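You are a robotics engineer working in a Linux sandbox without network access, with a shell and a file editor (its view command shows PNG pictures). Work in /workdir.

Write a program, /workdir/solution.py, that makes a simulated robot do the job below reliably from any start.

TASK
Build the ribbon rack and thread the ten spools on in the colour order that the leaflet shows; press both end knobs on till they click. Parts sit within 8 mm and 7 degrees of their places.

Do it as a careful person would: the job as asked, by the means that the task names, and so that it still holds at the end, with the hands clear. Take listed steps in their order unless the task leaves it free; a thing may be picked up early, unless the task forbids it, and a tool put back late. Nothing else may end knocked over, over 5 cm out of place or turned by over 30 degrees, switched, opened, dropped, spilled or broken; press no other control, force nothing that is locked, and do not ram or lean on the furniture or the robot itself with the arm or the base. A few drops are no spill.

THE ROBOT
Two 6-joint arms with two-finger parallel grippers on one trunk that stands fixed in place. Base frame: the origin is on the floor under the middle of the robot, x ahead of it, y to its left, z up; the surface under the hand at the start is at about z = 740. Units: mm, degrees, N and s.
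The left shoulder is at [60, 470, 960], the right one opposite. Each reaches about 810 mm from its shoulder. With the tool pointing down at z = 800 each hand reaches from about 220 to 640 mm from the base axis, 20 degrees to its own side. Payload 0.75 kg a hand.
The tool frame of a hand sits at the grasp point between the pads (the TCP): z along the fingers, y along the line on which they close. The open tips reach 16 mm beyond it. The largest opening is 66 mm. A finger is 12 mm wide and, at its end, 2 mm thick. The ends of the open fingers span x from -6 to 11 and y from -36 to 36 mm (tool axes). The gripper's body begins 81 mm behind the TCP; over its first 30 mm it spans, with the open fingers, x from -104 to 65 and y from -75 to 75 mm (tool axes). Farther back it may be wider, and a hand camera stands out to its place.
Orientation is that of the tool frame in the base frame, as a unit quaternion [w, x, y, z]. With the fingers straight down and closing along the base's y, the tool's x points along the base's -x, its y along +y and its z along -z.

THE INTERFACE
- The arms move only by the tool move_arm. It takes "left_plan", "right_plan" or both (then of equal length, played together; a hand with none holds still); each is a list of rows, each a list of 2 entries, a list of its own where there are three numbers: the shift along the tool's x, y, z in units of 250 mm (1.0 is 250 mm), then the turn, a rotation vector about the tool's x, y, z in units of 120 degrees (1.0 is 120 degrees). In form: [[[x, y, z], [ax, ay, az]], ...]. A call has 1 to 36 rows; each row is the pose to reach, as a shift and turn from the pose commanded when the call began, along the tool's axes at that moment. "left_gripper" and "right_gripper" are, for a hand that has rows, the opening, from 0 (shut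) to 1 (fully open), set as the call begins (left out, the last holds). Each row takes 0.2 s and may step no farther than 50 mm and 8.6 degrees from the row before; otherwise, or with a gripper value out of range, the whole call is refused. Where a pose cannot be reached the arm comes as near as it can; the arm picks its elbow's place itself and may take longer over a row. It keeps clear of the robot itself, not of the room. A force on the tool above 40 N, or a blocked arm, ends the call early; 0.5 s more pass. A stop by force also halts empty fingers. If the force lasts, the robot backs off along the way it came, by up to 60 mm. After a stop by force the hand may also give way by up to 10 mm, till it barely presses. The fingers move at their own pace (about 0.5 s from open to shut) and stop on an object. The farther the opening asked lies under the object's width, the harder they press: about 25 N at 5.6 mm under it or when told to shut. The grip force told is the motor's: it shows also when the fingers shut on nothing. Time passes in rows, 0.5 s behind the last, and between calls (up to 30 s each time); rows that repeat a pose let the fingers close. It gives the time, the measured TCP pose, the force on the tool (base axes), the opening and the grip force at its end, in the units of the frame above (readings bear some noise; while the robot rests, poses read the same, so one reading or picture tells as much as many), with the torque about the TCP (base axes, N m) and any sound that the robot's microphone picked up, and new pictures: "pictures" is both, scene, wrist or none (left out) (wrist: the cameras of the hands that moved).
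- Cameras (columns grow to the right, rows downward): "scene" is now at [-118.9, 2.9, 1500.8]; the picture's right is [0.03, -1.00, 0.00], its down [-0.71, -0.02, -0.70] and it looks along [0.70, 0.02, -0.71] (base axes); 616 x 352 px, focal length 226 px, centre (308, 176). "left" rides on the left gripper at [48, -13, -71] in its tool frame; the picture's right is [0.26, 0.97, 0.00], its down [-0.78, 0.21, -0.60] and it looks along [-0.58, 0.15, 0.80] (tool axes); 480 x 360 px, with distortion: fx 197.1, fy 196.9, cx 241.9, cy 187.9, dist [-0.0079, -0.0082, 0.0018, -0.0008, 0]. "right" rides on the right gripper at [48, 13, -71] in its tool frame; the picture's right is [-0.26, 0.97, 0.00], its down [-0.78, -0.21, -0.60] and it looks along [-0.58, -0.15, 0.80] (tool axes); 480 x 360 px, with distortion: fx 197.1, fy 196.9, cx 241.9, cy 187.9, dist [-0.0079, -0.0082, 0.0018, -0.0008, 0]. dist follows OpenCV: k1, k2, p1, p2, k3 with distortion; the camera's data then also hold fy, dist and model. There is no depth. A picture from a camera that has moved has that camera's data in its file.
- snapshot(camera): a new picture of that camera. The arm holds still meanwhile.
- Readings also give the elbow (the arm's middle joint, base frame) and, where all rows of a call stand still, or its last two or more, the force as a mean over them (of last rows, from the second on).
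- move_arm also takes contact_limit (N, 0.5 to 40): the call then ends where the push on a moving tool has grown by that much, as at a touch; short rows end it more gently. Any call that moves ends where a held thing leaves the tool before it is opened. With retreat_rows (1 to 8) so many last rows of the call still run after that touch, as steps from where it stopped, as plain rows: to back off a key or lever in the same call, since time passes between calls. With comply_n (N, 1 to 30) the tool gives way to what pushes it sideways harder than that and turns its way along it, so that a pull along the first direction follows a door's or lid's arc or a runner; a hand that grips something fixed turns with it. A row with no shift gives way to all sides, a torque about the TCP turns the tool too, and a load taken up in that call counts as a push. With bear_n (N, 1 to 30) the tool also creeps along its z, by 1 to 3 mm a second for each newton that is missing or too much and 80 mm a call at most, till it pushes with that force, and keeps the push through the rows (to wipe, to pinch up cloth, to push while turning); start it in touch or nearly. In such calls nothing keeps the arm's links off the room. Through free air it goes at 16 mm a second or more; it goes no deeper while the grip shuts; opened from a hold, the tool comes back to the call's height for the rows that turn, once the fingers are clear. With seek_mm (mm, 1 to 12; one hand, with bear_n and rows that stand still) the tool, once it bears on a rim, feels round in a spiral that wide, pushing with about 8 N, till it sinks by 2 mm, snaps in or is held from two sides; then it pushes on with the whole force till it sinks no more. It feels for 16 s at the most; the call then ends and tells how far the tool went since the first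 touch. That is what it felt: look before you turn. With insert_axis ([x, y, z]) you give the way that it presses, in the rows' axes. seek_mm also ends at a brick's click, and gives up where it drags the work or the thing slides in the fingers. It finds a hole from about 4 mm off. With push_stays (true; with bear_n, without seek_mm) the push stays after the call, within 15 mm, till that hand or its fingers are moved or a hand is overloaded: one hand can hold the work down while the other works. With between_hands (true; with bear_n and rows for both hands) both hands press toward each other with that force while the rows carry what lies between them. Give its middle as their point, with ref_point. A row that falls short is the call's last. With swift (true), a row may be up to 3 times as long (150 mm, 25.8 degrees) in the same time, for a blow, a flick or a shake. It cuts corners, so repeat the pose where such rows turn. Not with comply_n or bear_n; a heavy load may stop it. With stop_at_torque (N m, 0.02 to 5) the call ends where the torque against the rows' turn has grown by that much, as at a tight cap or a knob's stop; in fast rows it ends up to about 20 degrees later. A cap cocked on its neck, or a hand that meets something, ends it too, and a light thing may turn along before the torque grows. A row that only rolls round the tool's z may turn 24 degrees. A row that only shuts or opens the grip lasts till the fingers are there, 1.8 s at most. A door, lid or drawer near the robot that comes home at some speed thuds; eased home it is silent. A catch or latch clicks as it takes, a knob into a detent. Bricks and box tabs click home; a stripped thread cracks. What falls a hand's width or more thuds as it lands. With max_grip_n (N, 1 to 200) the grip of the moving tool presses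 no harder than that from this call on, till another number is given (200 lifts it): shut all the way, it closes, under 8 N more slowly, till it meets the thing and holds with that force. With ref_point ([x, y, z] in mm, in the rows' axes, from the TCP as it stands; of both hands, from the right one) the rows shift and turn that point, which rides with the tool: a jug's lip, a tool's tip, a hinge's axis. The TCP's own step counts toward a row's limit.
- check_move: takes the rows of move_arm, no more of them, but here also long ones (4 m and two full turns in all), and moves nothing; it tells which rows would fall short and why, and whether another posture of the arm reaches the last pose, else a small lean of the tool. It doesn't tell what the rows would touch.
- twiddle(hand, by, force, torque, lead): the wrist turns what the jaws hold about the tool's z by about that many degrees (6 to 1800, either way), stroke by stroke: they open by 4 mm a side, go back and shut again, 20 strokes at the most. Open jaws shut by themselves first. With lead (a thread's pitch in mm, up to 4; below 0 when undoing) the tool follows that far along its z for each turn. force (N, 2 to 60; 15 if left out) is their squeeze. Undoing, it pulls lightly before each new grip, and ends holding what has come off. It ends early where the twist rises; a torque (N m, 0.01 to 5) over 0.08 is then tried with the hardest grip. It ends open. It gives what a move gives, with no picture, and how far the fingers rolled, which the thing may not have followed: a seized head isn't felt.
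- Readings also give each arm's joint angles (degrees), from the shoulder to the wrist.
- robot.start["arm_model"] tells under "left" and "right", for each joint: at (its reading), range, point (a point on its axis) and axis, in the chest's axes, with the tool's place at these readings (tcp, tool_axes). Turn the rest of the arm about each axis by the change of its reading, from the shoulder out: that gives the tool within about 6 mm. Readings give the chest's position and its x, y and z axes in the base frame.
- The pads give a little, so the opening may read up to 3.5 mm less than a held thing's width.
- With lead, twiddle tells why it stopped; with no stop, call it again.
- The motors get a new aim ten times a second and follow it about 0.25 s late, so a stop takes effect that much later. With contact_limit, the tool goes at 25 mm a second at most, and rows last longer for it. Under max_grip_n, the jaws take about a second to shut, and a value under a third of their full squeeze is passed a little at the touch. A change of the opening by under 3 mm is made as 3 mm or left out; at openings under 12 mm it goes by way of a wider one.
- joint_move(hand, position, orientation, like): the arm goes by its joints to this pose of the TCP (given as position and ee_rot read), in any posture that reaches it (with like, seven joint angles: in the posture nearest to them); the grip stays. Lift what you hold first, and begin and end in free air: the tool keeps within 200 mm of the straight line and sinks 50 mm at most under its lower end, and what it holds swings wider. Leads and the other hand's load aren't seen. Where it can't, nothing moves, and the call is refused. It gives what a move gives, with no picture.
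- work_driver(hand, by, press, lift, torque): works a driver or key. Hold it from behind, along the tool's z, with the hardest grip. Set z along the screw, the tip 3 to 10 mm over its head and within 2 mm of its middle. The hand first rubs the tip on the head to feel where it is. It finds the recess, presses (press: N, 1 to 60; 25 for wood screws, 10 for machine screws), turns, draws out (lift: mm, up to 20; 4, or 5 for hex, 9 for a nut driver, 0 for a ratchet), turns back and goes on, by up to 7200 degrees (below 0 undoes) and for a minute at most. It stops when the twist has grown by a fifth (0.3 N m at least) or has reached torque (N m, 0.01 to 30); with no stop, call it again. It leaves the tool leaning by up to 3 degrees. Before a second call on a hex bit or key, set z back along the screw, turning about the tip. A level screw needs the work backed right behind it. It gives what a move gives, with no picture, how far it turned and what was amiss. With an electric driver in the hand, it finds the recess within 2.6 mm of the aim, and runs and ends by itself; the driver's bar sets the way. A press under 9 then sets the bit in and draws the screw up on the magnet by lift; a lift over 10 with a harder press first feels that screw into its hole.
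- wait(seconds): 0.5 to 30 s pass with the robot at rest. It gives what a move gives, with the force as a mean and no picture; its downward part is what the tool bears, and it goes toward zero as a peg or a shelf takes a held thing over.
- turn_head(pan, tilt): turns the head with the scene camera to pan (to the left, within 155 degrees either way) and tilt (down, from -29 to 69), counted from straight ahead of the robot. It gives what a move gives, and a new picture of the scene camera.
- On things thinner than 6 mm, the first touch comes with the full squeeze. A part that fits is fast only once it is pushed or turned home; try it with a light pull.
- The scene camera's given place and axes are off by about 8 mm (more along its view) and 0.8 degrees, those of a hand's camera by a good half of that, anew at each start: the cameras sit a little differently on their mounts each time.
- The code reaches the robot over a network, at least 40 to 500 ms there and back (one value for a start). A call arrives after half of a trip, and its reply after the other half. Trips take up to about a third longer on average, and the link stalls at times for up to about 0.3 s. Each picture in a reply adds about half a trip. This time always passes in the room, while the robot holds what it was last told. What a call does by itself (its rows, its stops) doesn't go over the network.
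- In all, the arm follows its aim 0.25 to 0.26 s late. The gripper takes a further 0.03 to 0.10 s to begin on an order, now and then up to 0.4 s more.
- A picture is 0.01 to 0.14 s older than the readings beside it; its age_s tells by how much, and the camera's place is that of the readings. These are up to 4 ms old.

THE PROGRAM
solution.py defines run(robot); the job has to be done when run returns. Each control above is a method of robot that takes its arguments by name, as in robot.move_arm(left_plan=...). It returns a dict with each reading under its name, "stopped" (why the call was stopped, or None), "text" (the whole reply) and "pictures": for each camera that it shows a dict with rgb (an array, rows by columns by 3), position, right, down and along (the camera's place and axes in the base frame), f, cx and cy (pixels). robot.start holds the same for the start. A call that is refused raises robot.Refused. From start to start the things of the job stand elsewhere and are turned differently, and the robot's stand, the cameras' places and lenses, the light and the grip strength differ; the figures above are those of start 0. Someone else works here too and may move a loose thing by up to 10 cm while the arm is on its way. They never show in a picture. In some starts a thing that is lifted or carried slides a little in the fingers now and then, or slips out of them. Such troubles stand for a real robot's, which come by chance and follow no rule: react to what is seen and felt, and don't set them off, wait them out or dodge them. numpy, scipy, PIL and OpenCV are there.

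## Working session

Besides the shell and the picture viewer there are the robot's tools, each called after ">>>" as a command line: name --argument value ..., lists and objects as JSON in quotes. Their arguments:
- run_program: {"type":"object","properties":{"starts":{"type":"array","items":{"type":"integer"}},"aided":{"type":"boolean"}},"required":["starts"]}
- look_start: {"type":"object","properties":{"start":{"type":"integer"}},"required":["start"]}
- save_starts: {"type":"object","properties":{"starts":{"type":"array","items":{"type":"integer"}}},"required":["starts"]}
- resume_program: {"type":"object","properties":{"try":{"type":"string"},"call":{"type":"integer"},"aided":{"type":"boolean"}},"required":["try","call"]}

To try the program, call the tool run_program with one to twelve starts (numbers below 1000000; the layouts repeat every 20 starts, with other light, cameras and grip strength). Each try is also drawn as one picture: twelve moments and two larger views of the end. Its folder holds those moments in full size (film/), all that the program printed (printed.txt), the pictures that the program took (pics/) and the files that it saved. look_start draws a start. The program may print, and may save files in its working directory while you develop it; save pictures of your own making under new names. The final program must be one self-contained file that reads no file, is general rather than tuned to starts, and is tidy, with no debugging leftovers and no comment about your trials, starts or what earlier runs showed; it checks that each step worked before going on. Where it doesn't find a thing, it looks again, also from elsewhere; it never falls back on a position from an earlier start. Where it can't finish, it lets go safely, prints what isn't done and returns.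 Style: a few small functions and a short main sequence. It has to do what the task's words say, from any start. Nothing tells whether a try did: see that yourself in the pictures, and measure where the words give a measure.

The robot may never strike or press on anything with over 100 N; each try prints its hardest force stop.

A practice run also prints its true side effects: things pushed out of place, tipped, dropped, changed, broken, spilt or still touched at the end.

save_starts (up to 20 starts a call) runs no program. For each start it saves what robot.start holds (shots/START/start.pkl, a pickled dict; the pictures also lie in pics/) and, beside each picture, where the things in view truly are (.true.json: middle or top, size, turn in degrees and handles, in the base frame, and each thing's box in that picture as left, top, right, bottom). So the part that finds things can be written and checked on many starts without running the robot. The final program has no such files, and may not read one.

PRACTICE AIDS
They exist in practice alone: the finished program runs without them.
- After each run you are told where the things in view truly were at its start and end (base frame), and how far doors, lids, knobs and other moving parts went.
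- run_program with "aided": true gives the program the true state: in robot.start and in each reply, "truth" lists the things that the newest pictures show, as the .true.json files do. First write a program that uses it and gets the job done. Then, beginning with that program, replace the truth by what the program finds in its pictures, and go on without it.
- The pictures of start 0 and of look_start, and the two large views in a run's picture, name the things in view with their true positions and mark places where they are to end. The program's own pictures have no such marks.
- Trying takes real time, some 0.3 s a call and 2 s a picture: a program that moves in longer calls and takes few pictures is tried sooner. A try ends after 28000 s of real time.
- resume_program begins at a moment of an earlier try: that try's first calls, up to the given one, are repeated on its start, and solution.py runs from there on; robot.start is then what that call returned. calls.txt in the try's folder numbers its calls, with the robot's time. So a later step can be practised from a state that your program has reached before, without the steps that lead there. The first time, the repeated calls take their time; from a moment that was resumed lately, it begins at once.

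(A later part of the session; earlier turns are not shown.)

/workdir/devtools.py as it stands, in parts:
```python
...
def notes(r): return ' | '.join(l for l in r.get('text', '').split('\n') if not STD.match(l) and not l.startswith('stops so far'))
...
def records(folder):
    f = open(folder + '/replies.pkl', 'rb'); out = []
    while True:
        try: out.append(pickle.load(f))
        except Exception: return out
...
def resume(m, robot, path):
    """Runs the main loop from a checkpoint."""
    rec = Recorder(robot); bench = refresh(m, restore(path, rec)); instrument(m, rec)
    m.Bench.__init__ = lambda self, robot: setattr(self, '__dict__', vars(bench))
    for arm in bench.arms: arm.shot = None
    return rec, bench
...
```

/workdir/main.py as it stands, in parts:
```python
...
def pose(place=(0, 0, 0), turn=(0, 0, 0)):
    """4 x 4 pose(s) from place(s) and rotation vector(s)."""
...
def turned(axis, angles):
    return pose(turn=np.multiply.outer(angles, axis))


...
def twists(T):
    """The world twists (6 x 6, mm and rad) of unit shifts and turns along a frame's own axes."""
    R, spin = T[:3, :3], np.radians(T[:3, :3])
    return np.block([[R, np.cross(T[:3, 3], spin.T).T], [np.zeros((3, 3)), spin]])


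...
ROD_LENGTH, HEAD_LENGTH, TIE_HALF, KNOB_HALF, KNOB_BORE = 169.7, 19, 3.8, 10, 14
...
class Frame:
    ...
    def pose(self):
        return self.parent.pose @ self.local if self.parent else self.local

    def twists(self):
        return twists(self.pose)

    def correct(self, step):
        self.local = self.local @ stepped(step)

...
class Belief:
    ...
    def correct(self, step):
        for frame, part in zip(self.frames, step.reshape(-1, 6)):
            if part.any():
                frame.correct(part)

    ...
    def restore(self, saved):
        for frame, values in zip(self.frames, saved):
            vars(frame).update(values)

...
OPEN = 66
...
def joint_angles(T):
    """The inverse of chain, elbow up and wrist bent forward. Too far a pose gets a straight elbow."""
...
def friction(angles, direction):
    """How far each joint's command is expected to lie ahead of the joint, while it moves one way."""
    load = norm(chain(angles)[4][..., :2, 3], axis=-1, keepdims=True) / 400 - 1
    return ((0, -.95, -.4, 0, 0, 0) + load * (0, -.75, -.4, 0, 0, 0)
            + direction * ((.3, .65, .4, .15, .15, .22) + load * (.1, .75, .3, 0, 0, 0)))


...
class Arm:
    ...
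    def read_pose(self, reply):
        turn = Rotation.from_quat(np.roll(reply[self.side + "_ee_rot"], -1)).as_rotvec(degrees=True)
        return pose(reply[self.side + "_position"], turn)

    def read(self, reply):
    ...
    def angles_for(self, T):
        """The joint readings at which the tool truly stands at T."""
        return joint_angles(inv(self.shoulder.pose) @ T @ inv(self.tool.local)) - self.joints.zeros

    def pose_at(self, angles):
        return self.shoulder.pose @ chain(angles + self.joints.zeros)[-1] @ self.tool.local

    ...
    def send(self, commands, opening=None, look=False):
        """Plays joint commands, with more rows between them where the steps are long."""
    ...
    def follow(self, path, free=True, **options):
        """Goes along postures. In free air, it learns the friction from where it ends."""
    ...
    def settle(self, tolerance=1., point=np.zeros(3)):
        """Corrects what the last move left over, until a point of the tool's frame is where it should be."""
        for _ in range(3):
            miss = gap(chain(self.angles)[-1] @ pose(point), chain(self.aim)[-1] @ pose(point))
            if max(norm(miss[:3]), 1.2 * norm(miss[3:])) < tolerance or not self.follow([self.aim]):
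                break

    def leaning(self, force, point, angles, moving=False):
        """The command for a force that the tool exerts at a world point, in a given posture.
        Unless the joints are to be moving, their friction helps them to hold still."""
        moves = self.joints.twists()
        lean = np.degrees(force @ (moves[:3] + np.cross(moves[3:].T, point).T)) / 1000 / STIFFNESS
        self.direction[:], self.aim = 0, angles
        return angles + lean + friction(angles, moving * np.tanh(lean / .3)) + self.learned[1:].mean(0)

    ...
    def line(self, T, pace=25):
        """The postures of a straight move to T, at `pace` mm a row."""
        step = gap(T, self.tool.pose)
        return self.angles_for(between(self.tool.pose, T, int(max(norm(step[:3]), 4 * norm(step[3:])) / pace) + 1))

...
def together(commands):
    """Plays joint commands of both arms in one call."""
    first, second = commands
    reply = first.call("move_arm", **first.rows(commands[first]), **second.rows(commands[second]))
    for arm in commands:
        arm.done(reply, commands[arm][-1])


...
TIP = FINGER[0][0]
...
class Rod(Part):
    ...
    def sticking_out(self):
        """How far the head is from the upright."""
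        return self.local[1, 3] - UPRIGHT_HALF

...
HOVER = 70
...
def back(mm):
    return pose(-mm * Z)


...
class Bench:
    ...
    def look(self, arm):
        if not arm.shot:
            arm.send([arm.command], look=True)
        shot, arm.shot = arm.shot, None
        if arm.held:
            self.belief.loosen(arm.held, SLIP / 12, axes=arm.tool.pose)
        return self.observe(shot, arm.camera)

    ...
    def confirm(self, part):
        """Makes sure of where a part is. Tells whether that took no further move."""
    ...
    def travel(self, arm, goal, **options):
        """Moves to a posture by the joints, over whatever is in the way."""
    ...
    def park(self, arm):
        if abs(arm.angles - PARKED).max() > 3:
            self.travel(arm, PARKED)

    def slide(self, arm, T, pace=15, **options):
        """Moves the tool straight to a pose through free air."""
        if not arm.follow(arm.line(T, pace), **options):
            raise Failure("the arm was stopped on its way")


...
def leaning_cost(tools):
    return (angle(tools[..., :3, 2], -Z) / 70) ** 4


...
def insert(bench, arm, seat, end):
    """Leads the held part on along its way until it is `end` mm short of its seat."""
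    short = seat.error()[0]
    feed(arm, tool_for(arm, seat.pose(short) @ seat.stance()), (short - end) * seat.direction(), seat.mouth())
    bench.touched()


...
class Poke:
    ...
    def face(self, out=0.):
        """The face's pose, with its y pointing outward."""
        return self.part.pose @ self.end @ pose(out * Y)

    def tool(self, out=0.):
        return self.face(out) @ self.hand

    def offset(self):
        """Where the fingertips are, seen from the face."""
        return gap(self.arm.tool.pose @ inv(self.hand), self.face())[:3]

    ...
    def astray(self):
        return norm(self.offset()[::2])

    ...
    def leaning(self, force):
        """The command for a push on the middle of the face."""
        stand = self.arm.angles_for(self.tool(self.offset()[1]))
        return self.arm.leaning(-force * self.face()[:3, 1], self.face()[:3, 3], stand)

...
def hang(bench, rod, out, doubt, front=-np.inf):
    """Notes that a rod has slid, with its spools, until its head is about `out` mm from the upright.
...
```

```bash
cd /workdir && cat src/e_parts.py && cat devtools.py
```

```text
# ---------------------------------------------------------------- parts and their grips

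DOWN = turned(Y, 180)
HALF_TURNS = pose(turn=180 * np.array([0 * X, Z, X, Y]))
ROLLS = turned(Y, np.arange(0, 360, 15))
TIP = FINGER[0][0]


class Part(Frame):
    """A body with its ways to look the same, to lie on a flat top and to be gripped.
    A part whose place is not known has no shapes."""

    def __init__(self, name, parent, local, shapes, symmetries=(), rests=(0 * X,), grips=()):
        super().__init__(name, parent, local, shapes)
        self.corners = np.vstack([shape.corners for shape in shapes])
        size = np.ptp(self.corners, axis=0)
        self.skin = skin(shapes, np.sqrt(size @ np.roll(size, 1) / 130))
        self.model, self.symmetries, self.rests = shapes, np.array(symmetries), rests
        self.grips, self.widths, self.costs = (np.array([grip[k] for grip in grips]) for k in range(3))

    def correct(self, step):
        """A round part is never turned about its own axis, since no picture can tell that turn."""
        super().correct(step * (1, 1, 1, 1, len(self.symmetries) < len(ROLLS), 1))

    def middle(self):
        return placed(self.pose, self.skin[0]).mean(0)


def grip(place, heading, pitch, depth):
    """A tool pose from above, turned by `heading`, pitched about the line on which the fingers close,
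    with the tips `depth` beyond a place."""
    return pose(place, heading * Z) @ DOWN @ turned(Y, pitch) @ pose((depth - TIP) * Z)


def drum_grips(y, width, headings, depths, lean=75):
    return [(grip(y * Y, heading, pitch, depth), width, (pitch / lean) ** 2 + (max(depths) - depth) / 10)
            for heading in headings for pitch in range(-lean, lean + 1, 15) for depth in depths]


def make_upright(kit):
    grips = [(grip((0, 0, 72), 0, pitch, 14), 42, (pitch / 40) ** 2) for pitch in range(-50, 51, 10)]
    return Part("upright", kit, pose(UPRIGHT_HOME), upright_shapes(), HALF_TURNS[:2], grips=grips)


def make_tie(kit):
    faces = [(grip((x, 0, z), 0, pitch, 0), 7.6, (pitch / 70) ** 2 + abs(x) / 50 + (z + 4) / 30)
             for x in (-28, -12, -6, 0, 6, 12, 28) for z in (-4, 5) for pitch in range(-60, 61, 10)]
    edges = [(turned(X, 90) @ grip(x * X, 0, pitch, depth), 32, 2.5 - depth / 4 + (pitch / 40) ** 2)
             for x in (-30, 0, 30) for depth in (0, 2) for pitch in range(-45, 46, 15)]
    return Part("tie bar", kit, pose(TIE_HOME), tie_shapes(), HALF_TURNS, [0 * X, 90 * X], faces + edges)


def make_knob(kit, side):
    sides = drum_grips(0, 24, (90, -90), (2, 4)) + drum_grips(-3, 24, (90, -90), (2, 4))
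    ends = [(grip(0 * X, heading, 0, depth), 2 * KNOB_HALF, .5 - depth / 20) for heading in (0, 180) for depth in (3, 7)]
    rests = [0 * X, 90 * X, -90 * X]
    return Part(side + " knob", kit, pose(KNOB_HOMES[side]), knob_shapes(), ROLLS, rests, sides + ends)


def make_spool(kit, colour):
    symmetries = np.concatenate([ROLLS, HALF_TURNS[1] @ ROLLS])
    faces = [(grip(10 * Z, 0, 0, 4), SPOOL_WIDTH, 1)]
    return Part(colour + " spool", kit, pose((*SPOOL_HOMES[colour], 23.4)), spool_shapes(colour), symmetries,
                [0 * X, 90 * X], drum_grips(0, 47, (90,), (3, 7, 13)) + faces)


class Rod(Part):
    """A rod with the spools and the knob that are meant for it. Its `hole` is the line along which it slides."""

    def __init__(self, kit, side, upright):
        grips = drum_grips(-42, 11, (-90,), (7, 11), 30)  # from here the hand's camera sees both ends
        super().__init__(side + " rod", kit, pose(ROD_HOMES[side]), rod_shapes(), ROLLS, [2.2 * X], grips)
        self.hole = Frame(side + " hole", upright, pose((HOLES[side], 0, HOLE_HEIGHT), ROD_DROOP * X))
        self.spools, self.knob = [make_spool(kit, colour) for colour in COLOUR_ORDER[side]], make_knob(kit, side)

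    def sticking_out(self):
        """How far the head is from the upright."""
        return self.local[1, 3] - UPRIGHT_HALF

    def along(self, y):
        return (self.pose @ (0, y, 0, 1))[:3]


@functools.cache
def hand_points(opening):
    """Points all over the hand, closer together on the fingers."""
    shapes = hand_shapes(opening)
    pitches = [24] * 4 + [6, 14] * 2
    return np.vstack([points for shape, pitch in zip(shapes, pitches)
                      for points in (shape.corners, skin([shape], pitch)[0])])


def clearance(bodies, poses, points, far=25):
    """For each pose: how near points that ride on it come to the bodies, up to `far`."""
    world = placed(poses, points).reshape(-1, 3)
    nearest = np.full(len(poses), float(far))
    for body in bodies:
        T = body.pose
        corners = placed(T, np.vstack([shape.corners for shape in body.shapes]))
        near = np.flatnonzero(world[:, 2] < corners[:, 2].max() + far)
        near = near[(abs(world[near, :2] - (corners.max(0) + corners.min(0))[:2] / 2)
                     < np.ptp(corners, axis=0)[:2] / 2 + far).all(1)]
        local = (world[near] - T[:3, 3]) @ T[:3, :3]
        for shape in body.shapes:
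            close = ((local > shape.corners.min(0) - far) & (local < shape.corners.max(0) + far)).all(1)
            np.minimum.at(nearest, near[close] // len(points), shape.distance(local[close]))
    return nearest


def crowding(room):
    """The cost of passing something at this distance."""
    return np.where(room < .3, np.inf, 3 * np.maximum(1 - room / 9, 0) ** 2 + .3 * (1 - room / 25))
"""Development helpers: recording, overlays, replay, checkpoints."""
import sys, os, pickle, time, glob, traceback, copy
import numpy as np, cv2
np.set_printoptions(suppress=True, precision=2, linewidth=200)
import re
STD = re.compile(r'^(time|left_|right_|chest|head pan|left joints allow|right joints allow)')
def notes(r): return ' | '.join(l for l in r.get('text', '').split('\n') if not STD.match(l) and not l.startswith('stops so far'))
def pack(r):
    r = dict(r); r['pictures'] = {k: dict(p, rgb=cv2.imencode('.png', p['rgb'])[1]) for k, p in r.get('pictures', {}).items()}
    return r
def unpack(r):
    r = dict(r); r['pictures'] = {k: dict(p, rgb=cv2.imdecode(p['rgb'], 1)) for k, p in r.get('pictures', {}).items()}
    return r
class Recorder:
    def __init__(s, robot, first=0):
        s.robot, s.start, s.Refused, s.calls = robot, robot.start, robot.Refused, first
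        s.file = open('replies.pkl', 'wb'); pickle.dump(('start', {}, pack(robot.start)), s.file); s.reply = robot.start
    def __getattr__(s, name):
        f = getattr(s.robot, name)
        def call(**kw):
            try: r = f(**kw)
            except s.Refused as e:
                print('REFUSED', name, e); raise
            s.calls += 1; s.reply = r
            pickle.dump((name, kw, pack(r)), s.file); s.file.flush()
            if name != 'snapshot' and (notes(r) or r.get('stopped')): log(f'  [{s.calls}] {name}', {k: v for k, v in kw.items() if 'plan' not in k}, r.get('stopped'), '::', notes(r)[:400])
            return r
        return call
def records(folder):
    f = open(folder + '/replies.pkl', 'rb'); out = []
    while True:
        try: out.append(pickle.load(f))
        except Exception: return out
def overlay(m, fit, name, s=2):
    p = fit.picture
    im = cv2.resize(p.rgb.astype(np.uint8)[..., ::-1], None, fx=s, fy=s, interpolation=cv2.INTER_CUBIC)
    try:
        e = m.Edges(p, fit.belief.bodies(), list(fit.agreement)); e.match(np.full(len(e.owner), 2.))
        good = (e.weights > 0) & (np.linalg.norm(e.found - e.pixels, axis=1) < e.tolerance)
        for u, g in zip(e.pixels, good):
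            cv2.circle(im, tuple(np.round(((u + .5) * s - .5) * 16).astype(int)), 14, (0, 255, 0) if g else (0, 0, 255), -1, cv2.LINE_AA, 4)
    except Exception as ex: print('overlay', ex)
    if 'head' not in p.camera.name: im = cv2.rotate(im, cv2.ROTATE_180)
    cv2.imwrite(name, im, [cv2.IMWRITE_JPEG_QUALITY, 88])
def brief(fit):
    return ' '.join(f'{b.name.split()[0]}:{n}/{a:.2f}/{fit.colour.get(b, -1):.2f}{"" if b in fit.present else "!" if b in fit.absent else "?"}' for b, (n, a) in fit.agreement.items() if b in fit.absent or b.name == 'kit' or b in FOCUS or 'hand' in getattr(b.parent, 'name', ''))
FOCUS = []

def instrument(m, rec):
    """Logs looks, failures and lags of a run."""
    os.makedirs('ov', exist_ok=True); os.makedirs('ck', exist_ok=True); lags = []
    observe = m.Bench.observe
    def obs(self, shot, camera):
        t = time.time(); fit = observe(self, shot, camera)
        log(f'[{rec.calls}] {camera.name} {time.time()-t:.1f}s', brief(fit)); overlay(m, fit, f'ov/{rec.calls:03d}.jpg')
        for arm in self.arms:
            if arm.held: log('    held', arm.held.local[:3, 3].round(1), arm.held.local[:3, 1].round(3) * 57.3, 'base', m.gap(self.base.local, np.eye(4))[[0,1,5]].round(1), 'upr', m.gap(self.upright.local, np.eye(4))[[1,3]].round(1))
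        return fit
    m.Bench.observe = obs
    follow = m.Arm.follow
    def fol(self, path, *a, **kw):
        before = self.angles; ok = follow(self, path, *a, **kw)
        lags.append((self.side, before, self.aim, self.command, self.angles, self.direction.copy(), self.moved.copy(), ok, len(path)))
        log(f'   [{rec.calls}] {self.side[0]} n{len(path)} miss', (self.pose_at(self.angles)[:3, 3] - self.pose_at(self.aim)[:3, 3]).round(1), 'q', self.angles.round(), 'F', self.force, 'open', self.opening)
        return ok
    m.Arm.follow = fol
    pick = m.pick
    def pk(bench, part, *a, **k):
        FOCUS[:] = [part]; log('== pick', part.name); return pick(bench, part, *a, **k)
    m.pick = pk
    advance = m.advance
    def adv(arm, seat, end, *a, **k):
        r = advance(arm, seat, end, *a, **k)
        T = np.linalg.inv(seat.pose()) @ seat.part.pose @ np.linalg.inv(seat.stance())
        log(f'  advance to {end - seat.depth:.0f}: at {seat.error()[0] - seat.depth:.1f}', np.delete((T @ (*seat.lead, 1))[:3] - seat.lead, abs(seat.way).argmax()).round(1), 'tilt', m.gap(T, np.eye(4))[3:].round(1), 'F', arm.force, '' if r else 'BLOCKED')
        return r
    m.advance = adv
    def wrap(owner, name, before=None, after=None):
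        f = getattr(owner, name)
        def g(*a, **k):
            n, t = rec.calls, time.time()
            if before: before(*a, **k)
            try: r = f(*a, **k)
            except Exception as e:
                if not isinstance(e, m.Failure) and not getattr(e, 'told', 0): traceback.print_exc(file=sys.stdout)
                if not getattr(e, 'told', 0): e.told = 1; log(f'!! [{rec.calls}] FAILURE in {name}: {e} @', [x.name for x in traceback.extract_tb(e.__traceback__) if x.name not in ('g', 'fol', 'adv', 'ch', 'pk')])
                raise
            if after: log(f'  [{n}-{rec.calls}] {name}', after(r, *a, **k))
            return r
        setattr(owner, name, g)
    def focus(part, text): FOCUS[:] = [part]; log(text, part.name)
    wrap(m, 'feed', after=lambda r, arm, start, stroke, *a: f'{np.linalg.norm(stroke):.0f}: left {r:.1f}')
    wrap(m, 'borne', after=lambda r, arm, slack: r)
    pair = []
    wrap(m, 'squeeze', lambda *a: pair.__setitem__(slice(None), a), lambda r, a, b: a.arm.clicked)
    wrap(m, 'grasp', after=lambda r, bench, arm, part, *a: (arm.side, arm.opening))
    wrap(m, 'hand_over', lambda bench, giver, goals: log('== hand over', giver.held.name), lambda r, *a: r.side)
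    wrap(m, 'put_down', lambda bench, arm: log('== put down', arm.held.name))
    wrap(m, 'push_home', lambda bench, rod: focus(rod, '== push home'), lambda r, bench, rod: round(rod.sticking_out(), 1))
    wrap(m.Bench, 'find', lambda bench, part: focus(part, '== find'), lambda r, bench, part: m.gap(part.pose, bench.kit.pose))
    wrap(m.Bench, 'locate', after=lambda r, bench, part, *a: (m.gap(r[0], bench.kit.pose), round(r[1], 2)))
    wrap(m.Bench, 'confirm', lambda bench, part: FOCUS.__setitem__(slice(None), [part]), lambda r, bench, part: (part.name, r, m.gap(part.local, np.eye(4))))
    wrap(m.Poke, 'approach', after=lambda r, poke: (poke.arm.side, round(poke.cost, 1), poke.tool()[:3, 2], poke.offset()))
    wrap(m, 'recover', lambda bench, afresh: log('== recover', afresh)); wrap(m, 'witness', lambda bench, arm: log('== witness')); wrap(m, 'feel', lambda arm, seat: log('== feel'), lambda r, *a: r)
    wrap(m, 'threaded_depth', after=lambda r, bench, arm, seat, rods: (round(r, 1), [round(rod.sticking_out(), 1) for rod in rods], [round(bench.belief.cov[bench.belief.span(rod), bench.belief.span(rod)][1, 1] ** .5, 1) for rod in rods]))
    wrap(m, 'look_over', lambda bench: log('== look over')); wrap(m, 'attempt')
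    together = m.together
    def tog(commands):
        r = together(commands); log(f'  [{rec.calls}] together', *[f'F {p.arm.force} at {p.offset().round(1)}' for p in pair]); return r
    m.together = tog
    for name in [n for n in dir(m) if n.startswith('fit_') or n in ('survey', 'finish', 'press_knob')]:
        def before(bench, *a, name=name):
            checkpoint(bench, f'step{rec.calls:03d}'); log('#####', name, *[getattr(x, 'name', x) for x in a], 'time', rec.reply['time'])
        wrap(m, name, before)
    choose = m.choose
    def ch(bench, part, *a, **k):
        t = time.time(); r = choose(bench, part, *a, **k); log(f'  choose {time.time() - t:.1f}s', r[0].side, 'tool z', (part.pose @ r[1])[:3, 2], 'x', (part.pose @ r[1])[:3, 0], 'at', r[1][:3, 3]); return r
    m.choose = ch
def log(*a):
    with open('log.txt', 'a') as f: print(*a, file=f)
def checkpoint(bench, name, **extra):
    rec = bench.robot; pics = bench.pictures
    for o in [bench] + bench.arms: o.robot = None
    bench.pictures = []
    pickle.dump((rec.calls, bench, extra), open(f'{name}.pkl' if '/' in name else f'ck_{name}.pkl', 'wb'))
    bench.pictures = pics
    for o in [bench] + bench.arms: o.robot = rec
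    if '/' not in name: log('## checkpoint', name, 'call', rec.calls)
def restore(path, rec=None):
    calls, bench, extra = pickle.load(open('/workdir/runs/' + path, 'rb'))
    if rec: rec.calls = calls
    for o in [bench] + bench.arms: o.robot = rec
    bench.arms[1].other, bench.arms[0].other = bench.arms
    return bench
def refresh(m, bench):
    """Gives the parts of an old checkpoint their present models."""
    import types
    start = pickle.load(open('/workdir/shots/0/start.pkl', 'rb')); new = m.Bench(types.SimpleNamespace(start=start))
    for old, part in zip([bench.kit] + bench.parts, [new.kit] + new.parts):
        for key in ('corners', 'skin', 'model', 'symmetries', 'rests', 'grips', 'widths', 'costs'): setattr(old, key, getattr(part, key))
        if old.shapes: old.shapes = part.shapes or part.model
    bench.room.shapes = m.room_shapes()
    for arm in bench.arms: arm.tool.shapes = m.hand_shapes(round(arm.opening))
    return bench
def resume(m, robot, path):
    """Runs the main loop from a checkpoint."""
    rec = Recorder(robot); bench = refresh(m, restore(path, rec)); instrument(m, rec)
    m.Bench.__init__ = lambda self, robot: setattr(self, '__dict__', vars(bench))
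    for arm in bench.arms: arm.shot = None
    return rec, bench
def looks(m, run):
    """Yields (call, bench after the look, picture) of a run."""
    folder = glob.glob('/workdir/runs/' + run + '*')[0]; R = records(folder); cks = sorted(glob.glob(folder + '/ck/*.pkl'))
    calls = [int(os.path.basename(c)[:-4]) for c in cks]
    with_pictures = [k for k, r in enumerate(R) if k and r[2]['pictures']]
    first = calls[0] - with_pictures[0]
    for call, ck in zip(calls, cks):
        bench = restore(ck.split('/runs/')[1]); r = unpack(R[call - first][2])
        for arm in bench.arms:
            if arm.side in r['pictures']: yield call, bench, m.Picture(r['pictures'][arm.side], arm.camera)
```

```bash
cd /workdir && cat > t61.py <<'E'
import sys
from devtools import *
import main as m
from main import *
b = restore('base1017.pkl'.join(['../', '']))
for run in sys.argv[1:]:
    R = records(glob.glob('runs/' + run + '*')[0]); print(run)
    last = None
    for name, kw, r in R:
        if 'right_plan' in kw:
            arm = b.right; q = joint_angles(inv(arm.origin) @ arm.read_pose(r))
            if 'left_plan' in kw: print('  dq', q - last, 'p', r['right_position'], 'F', r['right_contact_force'], 'T', r['right_wrist_torque'])
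            else: Q = q
            last = q
    print('q', Q, 'tool axes', arm.pose_at(Q)[:3, :3].T.round(2).tolist())
    arm.joints.angles = Q; arm.joints.correct(0)
    print('lean per 10 N', arm.leaning(10 * Y, (arm.tool.pose @ (0, 0, 16, 1))[:3], Q) - arm.leaning(0 * Y, 0 * X, Q), 'friction', friction(Q, 1) - friction(Q, 0))
    moves = arm.joints.twists(); p = (arm.tool.pose @ (0, 0, 16, 1))[:3]; print('mm per deg', np.radians(moves[:3] + np.cross(moves[3:].T, p).T).round(1))
E
python t61.py 043 044 045
```

```text
043
  dq [ 0.07 -0.23  0.22  0.8  -0.15 -0.89] p [609.6, -51.8, 822.2] F [7.4, 0.0, -1.8] T [-0.06, -0.02, -0.16]
  dq [-0.   -0.02  0.76  0.69  0.13 -0.64] p [606.7, -52.4, 818.5] F [11.1, 0.9, -3.6] T [-0.07, 0.03, 0.04]
  dq [ 0.06 -0.09  0.41  0.31 -0.36 -0.5 ] p [606.2, -52.6, 817.3] F [9.4, -1.2, -4.6] T [-0.09, 0.01, 0.07]
  dq [-0.02  0.05 -0.13 -0.19  0.93  0.3 ] p [603.6, -51.7, 817.3] F [-4.6, -2.6, 1.2] T [0.03, -0.03, -0.11]
  dq [-0.05 -0.09 -0.62  0.13 -0.85 -0.13] p [609.3, -51.7, 822.7] F [6.8, 2.5, -4.7] T [-0.11, -0.04, 0.07]
q [  27.76   59.45   56.4    67.55   37.66 -129.41] tool axes [[0.4, -0.61, -0.69], [-0.86, 0.0, -0.5], [0.31, 0.8, -0.52]]
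lean per 10 N [ 4.19 -0.14 -0.22  0.56  0.68  0.  ] friction [0.34 0.95 0.52 0.15 0.15 0.22]
mm per deg [[-0.1 -0.  -0.1  0.  -0.1 -0. ]
 [ 0.2 -0.  -0.   0.   0.   0. ]
 [ 0.  -0.2 -0.1  0.   0.  -0. ]]
044
  dq [-0.    0.11  0.12  0.63  0.18 -0.71] p [607.7, -52.5, 817.5] F [8.8, 0.5, -2.6] T [-0.01, 0.04, 0.0]
  dq [-0.04  0.02 -0.13 -0.59  0.3   0.21] p [607.2, -52.9, 817.2] F [3.8, -2.2, -2.5] T [0.05, -0.02, -0.07]
  dq [ 0.07 -0.12  1.04  1.07 -0.18 -0.94] p [604.1, -53.3, 813.4] F [11.5, 1.8, -6.9] T [0.03, -0.02, -0.13]
  dq [ 0.11 -0.01 -0.   -0.73  0.46  0.33] p [601.5, -52.5, 812.3] F [-3.5, -1.7, 0.5] T [0.04, 0.01, -0.17]
  dq [-0.28 -0.37 -0.84  0.17 -0.27  0.43] p [608.5, -53.2, 822.6] F [0.1, 0.0, -5.4] T [-0.06, -0.06, 0.08]
q [  27.86   59.2    57.29   68.72   37.01 -130.38] tool axes [[0.4, -0.61, -0.69], [-0.86, 0.01, -0.5], [0.31, 0.79, -0.52]]
lean per 10 N [ 4.18 -0.14 -0.22  0.54  0.7   0.  ] friction [0.34 0.94 0.52 0.15 0.15 0.22]
mm per deg [[-0.1 -0.  -0.1  0.  -0.1 -0. ]
 [ 0.2 -0.  -0.   0.   0.   0. ]
 [ 0.  -0.2 -0.1  0.   0.  -0. ]]
045
  dq [ 0.06  0.24 -0.11  0.35 -0.   -0.55] p [608.3, -52.0, 816.8] F [8.9, 0.2, -1.9] T [-0.07, -0.04, -0.16]
  dq [-0.02  0.01  0.31  0.29  0.14 -0.58] p [606.9, -52.3, 815.1] F [6.1, -1.4, -2.4] T [-0.08, -0.01, -0.14]
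  dq [ 0.07 -0.09  0.8   0.18  0.19 -0.27] p [603.0, -52.7, 811.1] F [15.5, 3.1, -7.4] T [-0.12, -0.03, -0.13]
  dq [ 2.44 -0.36  0.33  0.54  0.1  -0.12] p [584.2, -29.5, 814.1] F [-3.8, -0.4, 0.5] T [0.0, -0.05, 0.09]
  dq [-1.85  0.89 -6.25 -4.71 -1.09  6.  ] p [620.8, -41.9, 838.5] F [-9.9, -5.8, 2.6] T [-0.04, -0.01, 0.1]
q [  27.79   59.41   56.88   68.45   37.46 -129.93] tool axes [[0.39, -0.6, -0.69], [-0.87, 0.01, -0.5], [0.31, 0.8, -0.52]]
lean per 10 N [ 4.18 -0.14 -0.22  0.55  0.69  0.  ] friction [0.34 0.95 0.52 0.15 0.15 0.22]
mm per deg [[-0.1 -0.  -0.1  0.  -0.1 -0. ]
 [ 0.2 -0.  -0.   0.   0.   0. ]
 [ 0.  -0.2 -0.1  0.   0.  -0. ]]
```

```bash
cd /workdir && grep -n "KNOB_HALF\b.*=\|HEAD_LENGTH.*=\|^FINGER\|^def knob_shapes\|^def rod_shapes" -A3 src/a_shapes.py | head -50; grep -n "def hand_shapes" -A16 src/a_shapes.py
```

```text
191:ROD_LENGTH, HEAD_LENGTH, TIE_HALF, KNOB_HALF, KNOB_BORE = 169.7, 19, 3.8, 10, 14
192-SPOOL_WIDTH, SPOOL_PLAY = 20, 3.3
193-
194-# The leaflet's colours on each rod, from the upright outward.
--
241:def rod_shapes():
242-    return [Drum("steel", 5.5, (-167.7, 0)), Drum("brown", 11.1, (0, .8)), Drum("brown", 11.9, (.8, 16.4)),
243-            Drum("brown", 9.4, (16.4, 19))]
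244-
--
246:def knob_shapes():
247-    return [Drum("brown", 11.9, (-7.9, 9.8)), Drum("brown", 9.6, (-10.3, -7.9)), Drum("bore", 7, (7, 9.82))]
248-
249-
--
257:FINGER = [(16, (-3, 7), (0, 2)), (-20, (-15, 16), (3.7, 17)), (-55, (-29, 28), (7.7, 25)), (-81, (-25, 25), (8.5, 25))]
258-
259-
260-@functools.cache
261:def hand_shapes(opening):
262-    shapes = [box("hand", (-36, 22), around(0, 75), (-110, -81), None),
263-              box("hand", (-38, 30), around(0, 30), (-225, -110), None),
264-              box("hand", (-115, -58), around(0, 22), (-148, -88), None),
265-              box("hand", (40, 66), around(0, 30), (-100, -76), None)]
266-    for side in (1, -1):
267-        sections = [(z, x, side * np.add(y, opening / 2)) for z, x, y in FINGER]
268-        shapes += [loft("hand", sections[:2]), loft("hand", sections[1:])]
269-    return shapes
270-
271-
272-def cast(shapes, eye, rays):
273-    """For each unit ray: how far it goes to the nearest shape, the paint there and a number for the face."""
274-    reach, paint, face = np.full(len(rays), np.inf), np.zeros(len(rays), int), np.zeros(len(rays), int)
275-    for shape in shapes:
276-        toward = shape.middle - eye
277-        clear = toward @ toward - shape.bound ** 2
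```

```bash
cd /workdir && cp -r src src_045 && cat > dev_sq.py <<'E'
import sys; sys.path.insert(0, '/workdir')
from devtools import *
import main as m
from main import *
MODE = open('/workdir/mode.txt').read().split()
def clamps():
    turns = np.array(list(itertools.product(range(0, 360, 10), (0, 15, 30, 40, 50, 60), (90, 270))))
    poses = turned(Y, turns[:, 0]) @ turned(X, 90 + turns[:, 1]) @ turned(Z, turns[:, 2])
    return pose(-9 * Y) @ poses @ back(TIP - 7), (turns[:, 1] / 60) ** 2
class Clamp(Poke):
    def __init__(self, bench, arm, part, y):
        self.bench, self.arm, self.part, self.end = bench, arm, part, pose(y * Y, (y < 0) * 180 * Z)
        poses, cost = clamps()
        cost = cost + leaning_cost(self.face() @ poses)
        for hover, opening in ((0, 40), (HOVER, OPEN)):
            good = np.isfinite(cost)
            cost[good] += bench.cost(arm, self.face() @ poses[good] @ back(hover), opening, [arm.other.tool])
        self.cost, self.hand = cost.min(), poses[cost.argmin()]
        print('clamp', self.cost, self.tool()[:3, :3].T.round(2).tolist())
    def take(self):
        bench, arm = self.bench, self.arm
        bench.travel(arm, arm.angles_for(self.tool() @ back(HOVER)), opening=OPEN, look=True)
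        bench.confirm(self.part)
        bench.slide(arm, self.tool() @ back(22), opening=40, look=True); bench.look(arm)
        bench.slide(arm, self.tool() @ back(4), 10); arm.settle(2)
        bench.slide(arm, self.tool(), 5); arm.settle(1.3)
        arm.send([arm.command] * 3, opening=0); print('opening', arm.opening, bench.robot.reply[arm.side + '_finger_force'], self.offset().round(1))
def run(robot):
    rec, bench = resume(m, robot, '../base1017.pkl')
    rod = bench.rods[0]; rng = np.random.default_rng(int(MODE[0]))
    bench.belief.correct(np.r_[np.zeros(6), rng.normal(size=6) * .05, np.zeros(len(bench.belief.cov) - 12)])
    bench.park(bench.left)
    anvil = Clamp(bench, bench.right, rod.knob, -KNOB_HALF); anvil.take()
    anvil.arm.follow(anvil.arm.line(anvil.tool(rod.sticking_out() - 5.5), 3), free=False); print(anvil.offset().round(1))
    hang(bench, rod, 5, 2.5)
    pusher = Clamp(bench, bench.left, rod, HEAD_LENGTH); pusher.take()
    def push(forces):
        together({pusher.arm: [pusher.leaning(f + 1) for f in forces], anvil.arm: [anvil.leaning(f) for f in forces]})
        print(max(forces), *[f'F {p.arm.force} at {p.offset().round(1)} o {p.arm.opening}' for p in (pusher, anvil)], notes(rec.reply)[:40])
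    push([2, 4, 4])
    for item in MODE[1:]:
        f = float(item[1:])
        push([min(f, x) for x in (5, 14, 23, 32, 32, 23, 14, 5)])
        if max(pusher.astray(), anvil.astray()) > 10: break
    push([2, 0])
    for p in (anvil, pusher):
        p.arm.send([p.arm.command] * 2, opening=40); bench.slide(p.arm, p.arm.tool.pose @ back(HOVER), look=True); bench.look(p.arm)
E
cp dev_sq.py solution.py; echo "1 p11 p16 p21 p26 p30 p30" > mode.txt
```

```text
(no output)
```

>>> resume_program --try "039_start1017" --call 526

```text
start 1017: the program ran to its end; ended at 1033 s after 25 calls; force stops 0; side effects: none; picture: runs/046_start1017/film.png
truly, at the start (base frame, mm): white upright middle [580.0, 201.0, 797.0], turned -90.0 degrees; headed rod middle [442.0, 54.0, 767.0], turned 0.0 degrees; blue ribbon spool middle [571.0, -155.0, 772.0], turned 0.0 degrees; purple ribbon spool middle [488.0, -211.0, 772.0], turned 0.0 degrees; pink ribbon spool middle [654.0, -155.0, 772.0], turned 0.0 degrees; grey ribbon spool middle [488.0, -99.0, 772.0], turned 0.0 degrees; black ribbon spool middle [405.0, -155.0, 772.0], turned 0.0 degrees; headed rod middle [386.0, 54.0, 767.0], turned 0.0 degrees; red ribbon spool middle [654.0, -211.0, 772.0], turned 0.0 degrees; orange ribbon spool middle [405.0, -99.0, 772.0], turned 0.0 degrees; yellow ribbon spool middle [571.0, -211.0, 772.0], turned 0.0 degrees; green ribbon spool middle [405.0, -211.0, 772.0], turned 0.0 degrees; teal ribbon spool middle [488.0, -155.0, 772.0], turned 0.0 degrees; white tie bar middle [549.0, 299.0, 765.0], turned -89.0 degrees; brown end knob middle [425.0, 280.0, 761.0], turned 0.0 degrees; brown end knob middle [425.0, 217.0, 761.0], turned 0.0 degrees
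truly, at the end (base frame, mm): white upright middle [575.0, 107.0, 805.0], turned -90.0 degrees; headed rod middle [619.0, 56.0, 824.0], turned 16.0 degrees; blue ribbon spool middle [618.0, 74.0, 822.0], turned 3.0 degrees; purple ribbon spool middle [619.0, 54.0, 821.0], turned 3.0 degrees; pink ribbon spool middle [618.0, 34.0, 820.0], turned 10.0 degrees; grey ribbon spool middle [619.0, 14.0, 819.0], turned 3.0 degrees; black ribbon spool middle [619.0, -6.0, 818.0], turned 3.0 degrees; headed rod middle [532.0, 61.0, 824.0], turned 13.0 degrees; red ribbon spool middle [532.0, 75.0, 821.0], turned 8.0 degrees; orange ribbon spool middle [532.0, 55.0, 820.0], turned 2.0 degrees; yellow ribbon spool middle [533.0, 35.0, 820.0], turned 1.0 degrees; green ribbon spool middle [533.0, 15.0, 819.0], turned 4.0 degrees; teal ribbon spool middle [533.0, -5.0, 818.0], turned 2.0 degrees; white tie bar middle [576.0, -21.0, 820.0], turned 91.0 degrees; brown end knob middle [425.0, 280.0, 761.0], turned 0.0 degrees; brown end knob middle [620.0, -35.0, 820.0], turned -2.0 degrees
clamp 2.3101750982521514 [[0.28, -0.83, -0.48], [-0.86, 0.0, -0.5], [0.42, 0.55, -0.72]]
opening 22.5 33.1 [-0.3 -0.3 -0.4]
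[-1.9 -0.5 -0.6]
clamp 0.9686312306389844 [[0.13, 0.67, -0.73], [0.98, 0.01, 0.18], [0.13, -0.74, -0.66]]
opening 22.5 32.8 [ 0.4  0.9 -0.7]
4 F [13.4  1.6 -0.8] at [ 0.3  1.  -0.6] o 22.5 F [ 9.6  2.9 -1.1] at [-2.2 -1.4 -0.7] o 22.5 
11.0 F [ 3.5  3.8 -0.9] at [ 0.2  0.9 -0.4] o 22.5 F [10.   1.8 -2.8] at [-1.7 -1.3 -0.9] o 22.5 
16.0 F [ 7.1  5.  -2.2] at [ 0.3  0.8 -0.4] o 22.5 F [12.   3.3 -2.7] at [-0.9 -1.5 -1.2] o 22.5 
21.0 F [-2.3  0.4 -0.1] at [ 0.4  0.7 -0.3] o 22.4 F [-3.2 -2.6  0.4] at [-0.5 -1.5 -0.9] o 22.5 stopped in row 5 (left hand): the arm wa
26.0 F [-2.6 -1.4 -1.4] at [ 0.2  0.7 -0.3] o 22.4 F [-7.9 -4.3  0.2] at [-0.2 -3.2  0.5] o 22.5 heard: snap | stopped in row 5 (left han
30.0 F [-2.2 -0.8 -1.3] at [-0.3  1.3 -0.7] o 22.4 F [-6.8 -3.6  0.5] at [ 0.1 -3.7  0.8] o 22.5 stopped in row 5 (left hand): the arm wa
30.0 F [ 0.4 -2.7 -0.9] at [-1.   1.1  0.1] o 22.4 F [-6.2 -3.4 -0.5] at [ 0.8 -4.   2.1] o 22.5 stopped in row 5 (left hand): the arm wa
2 F [ 4.1 -0.7 -6.9] at [ 0.1  1.6 -0.1] o 22.4 F [-11.4  -7.8  -3.6] at [-0.8 -4.7  5.8] o 22.5
```

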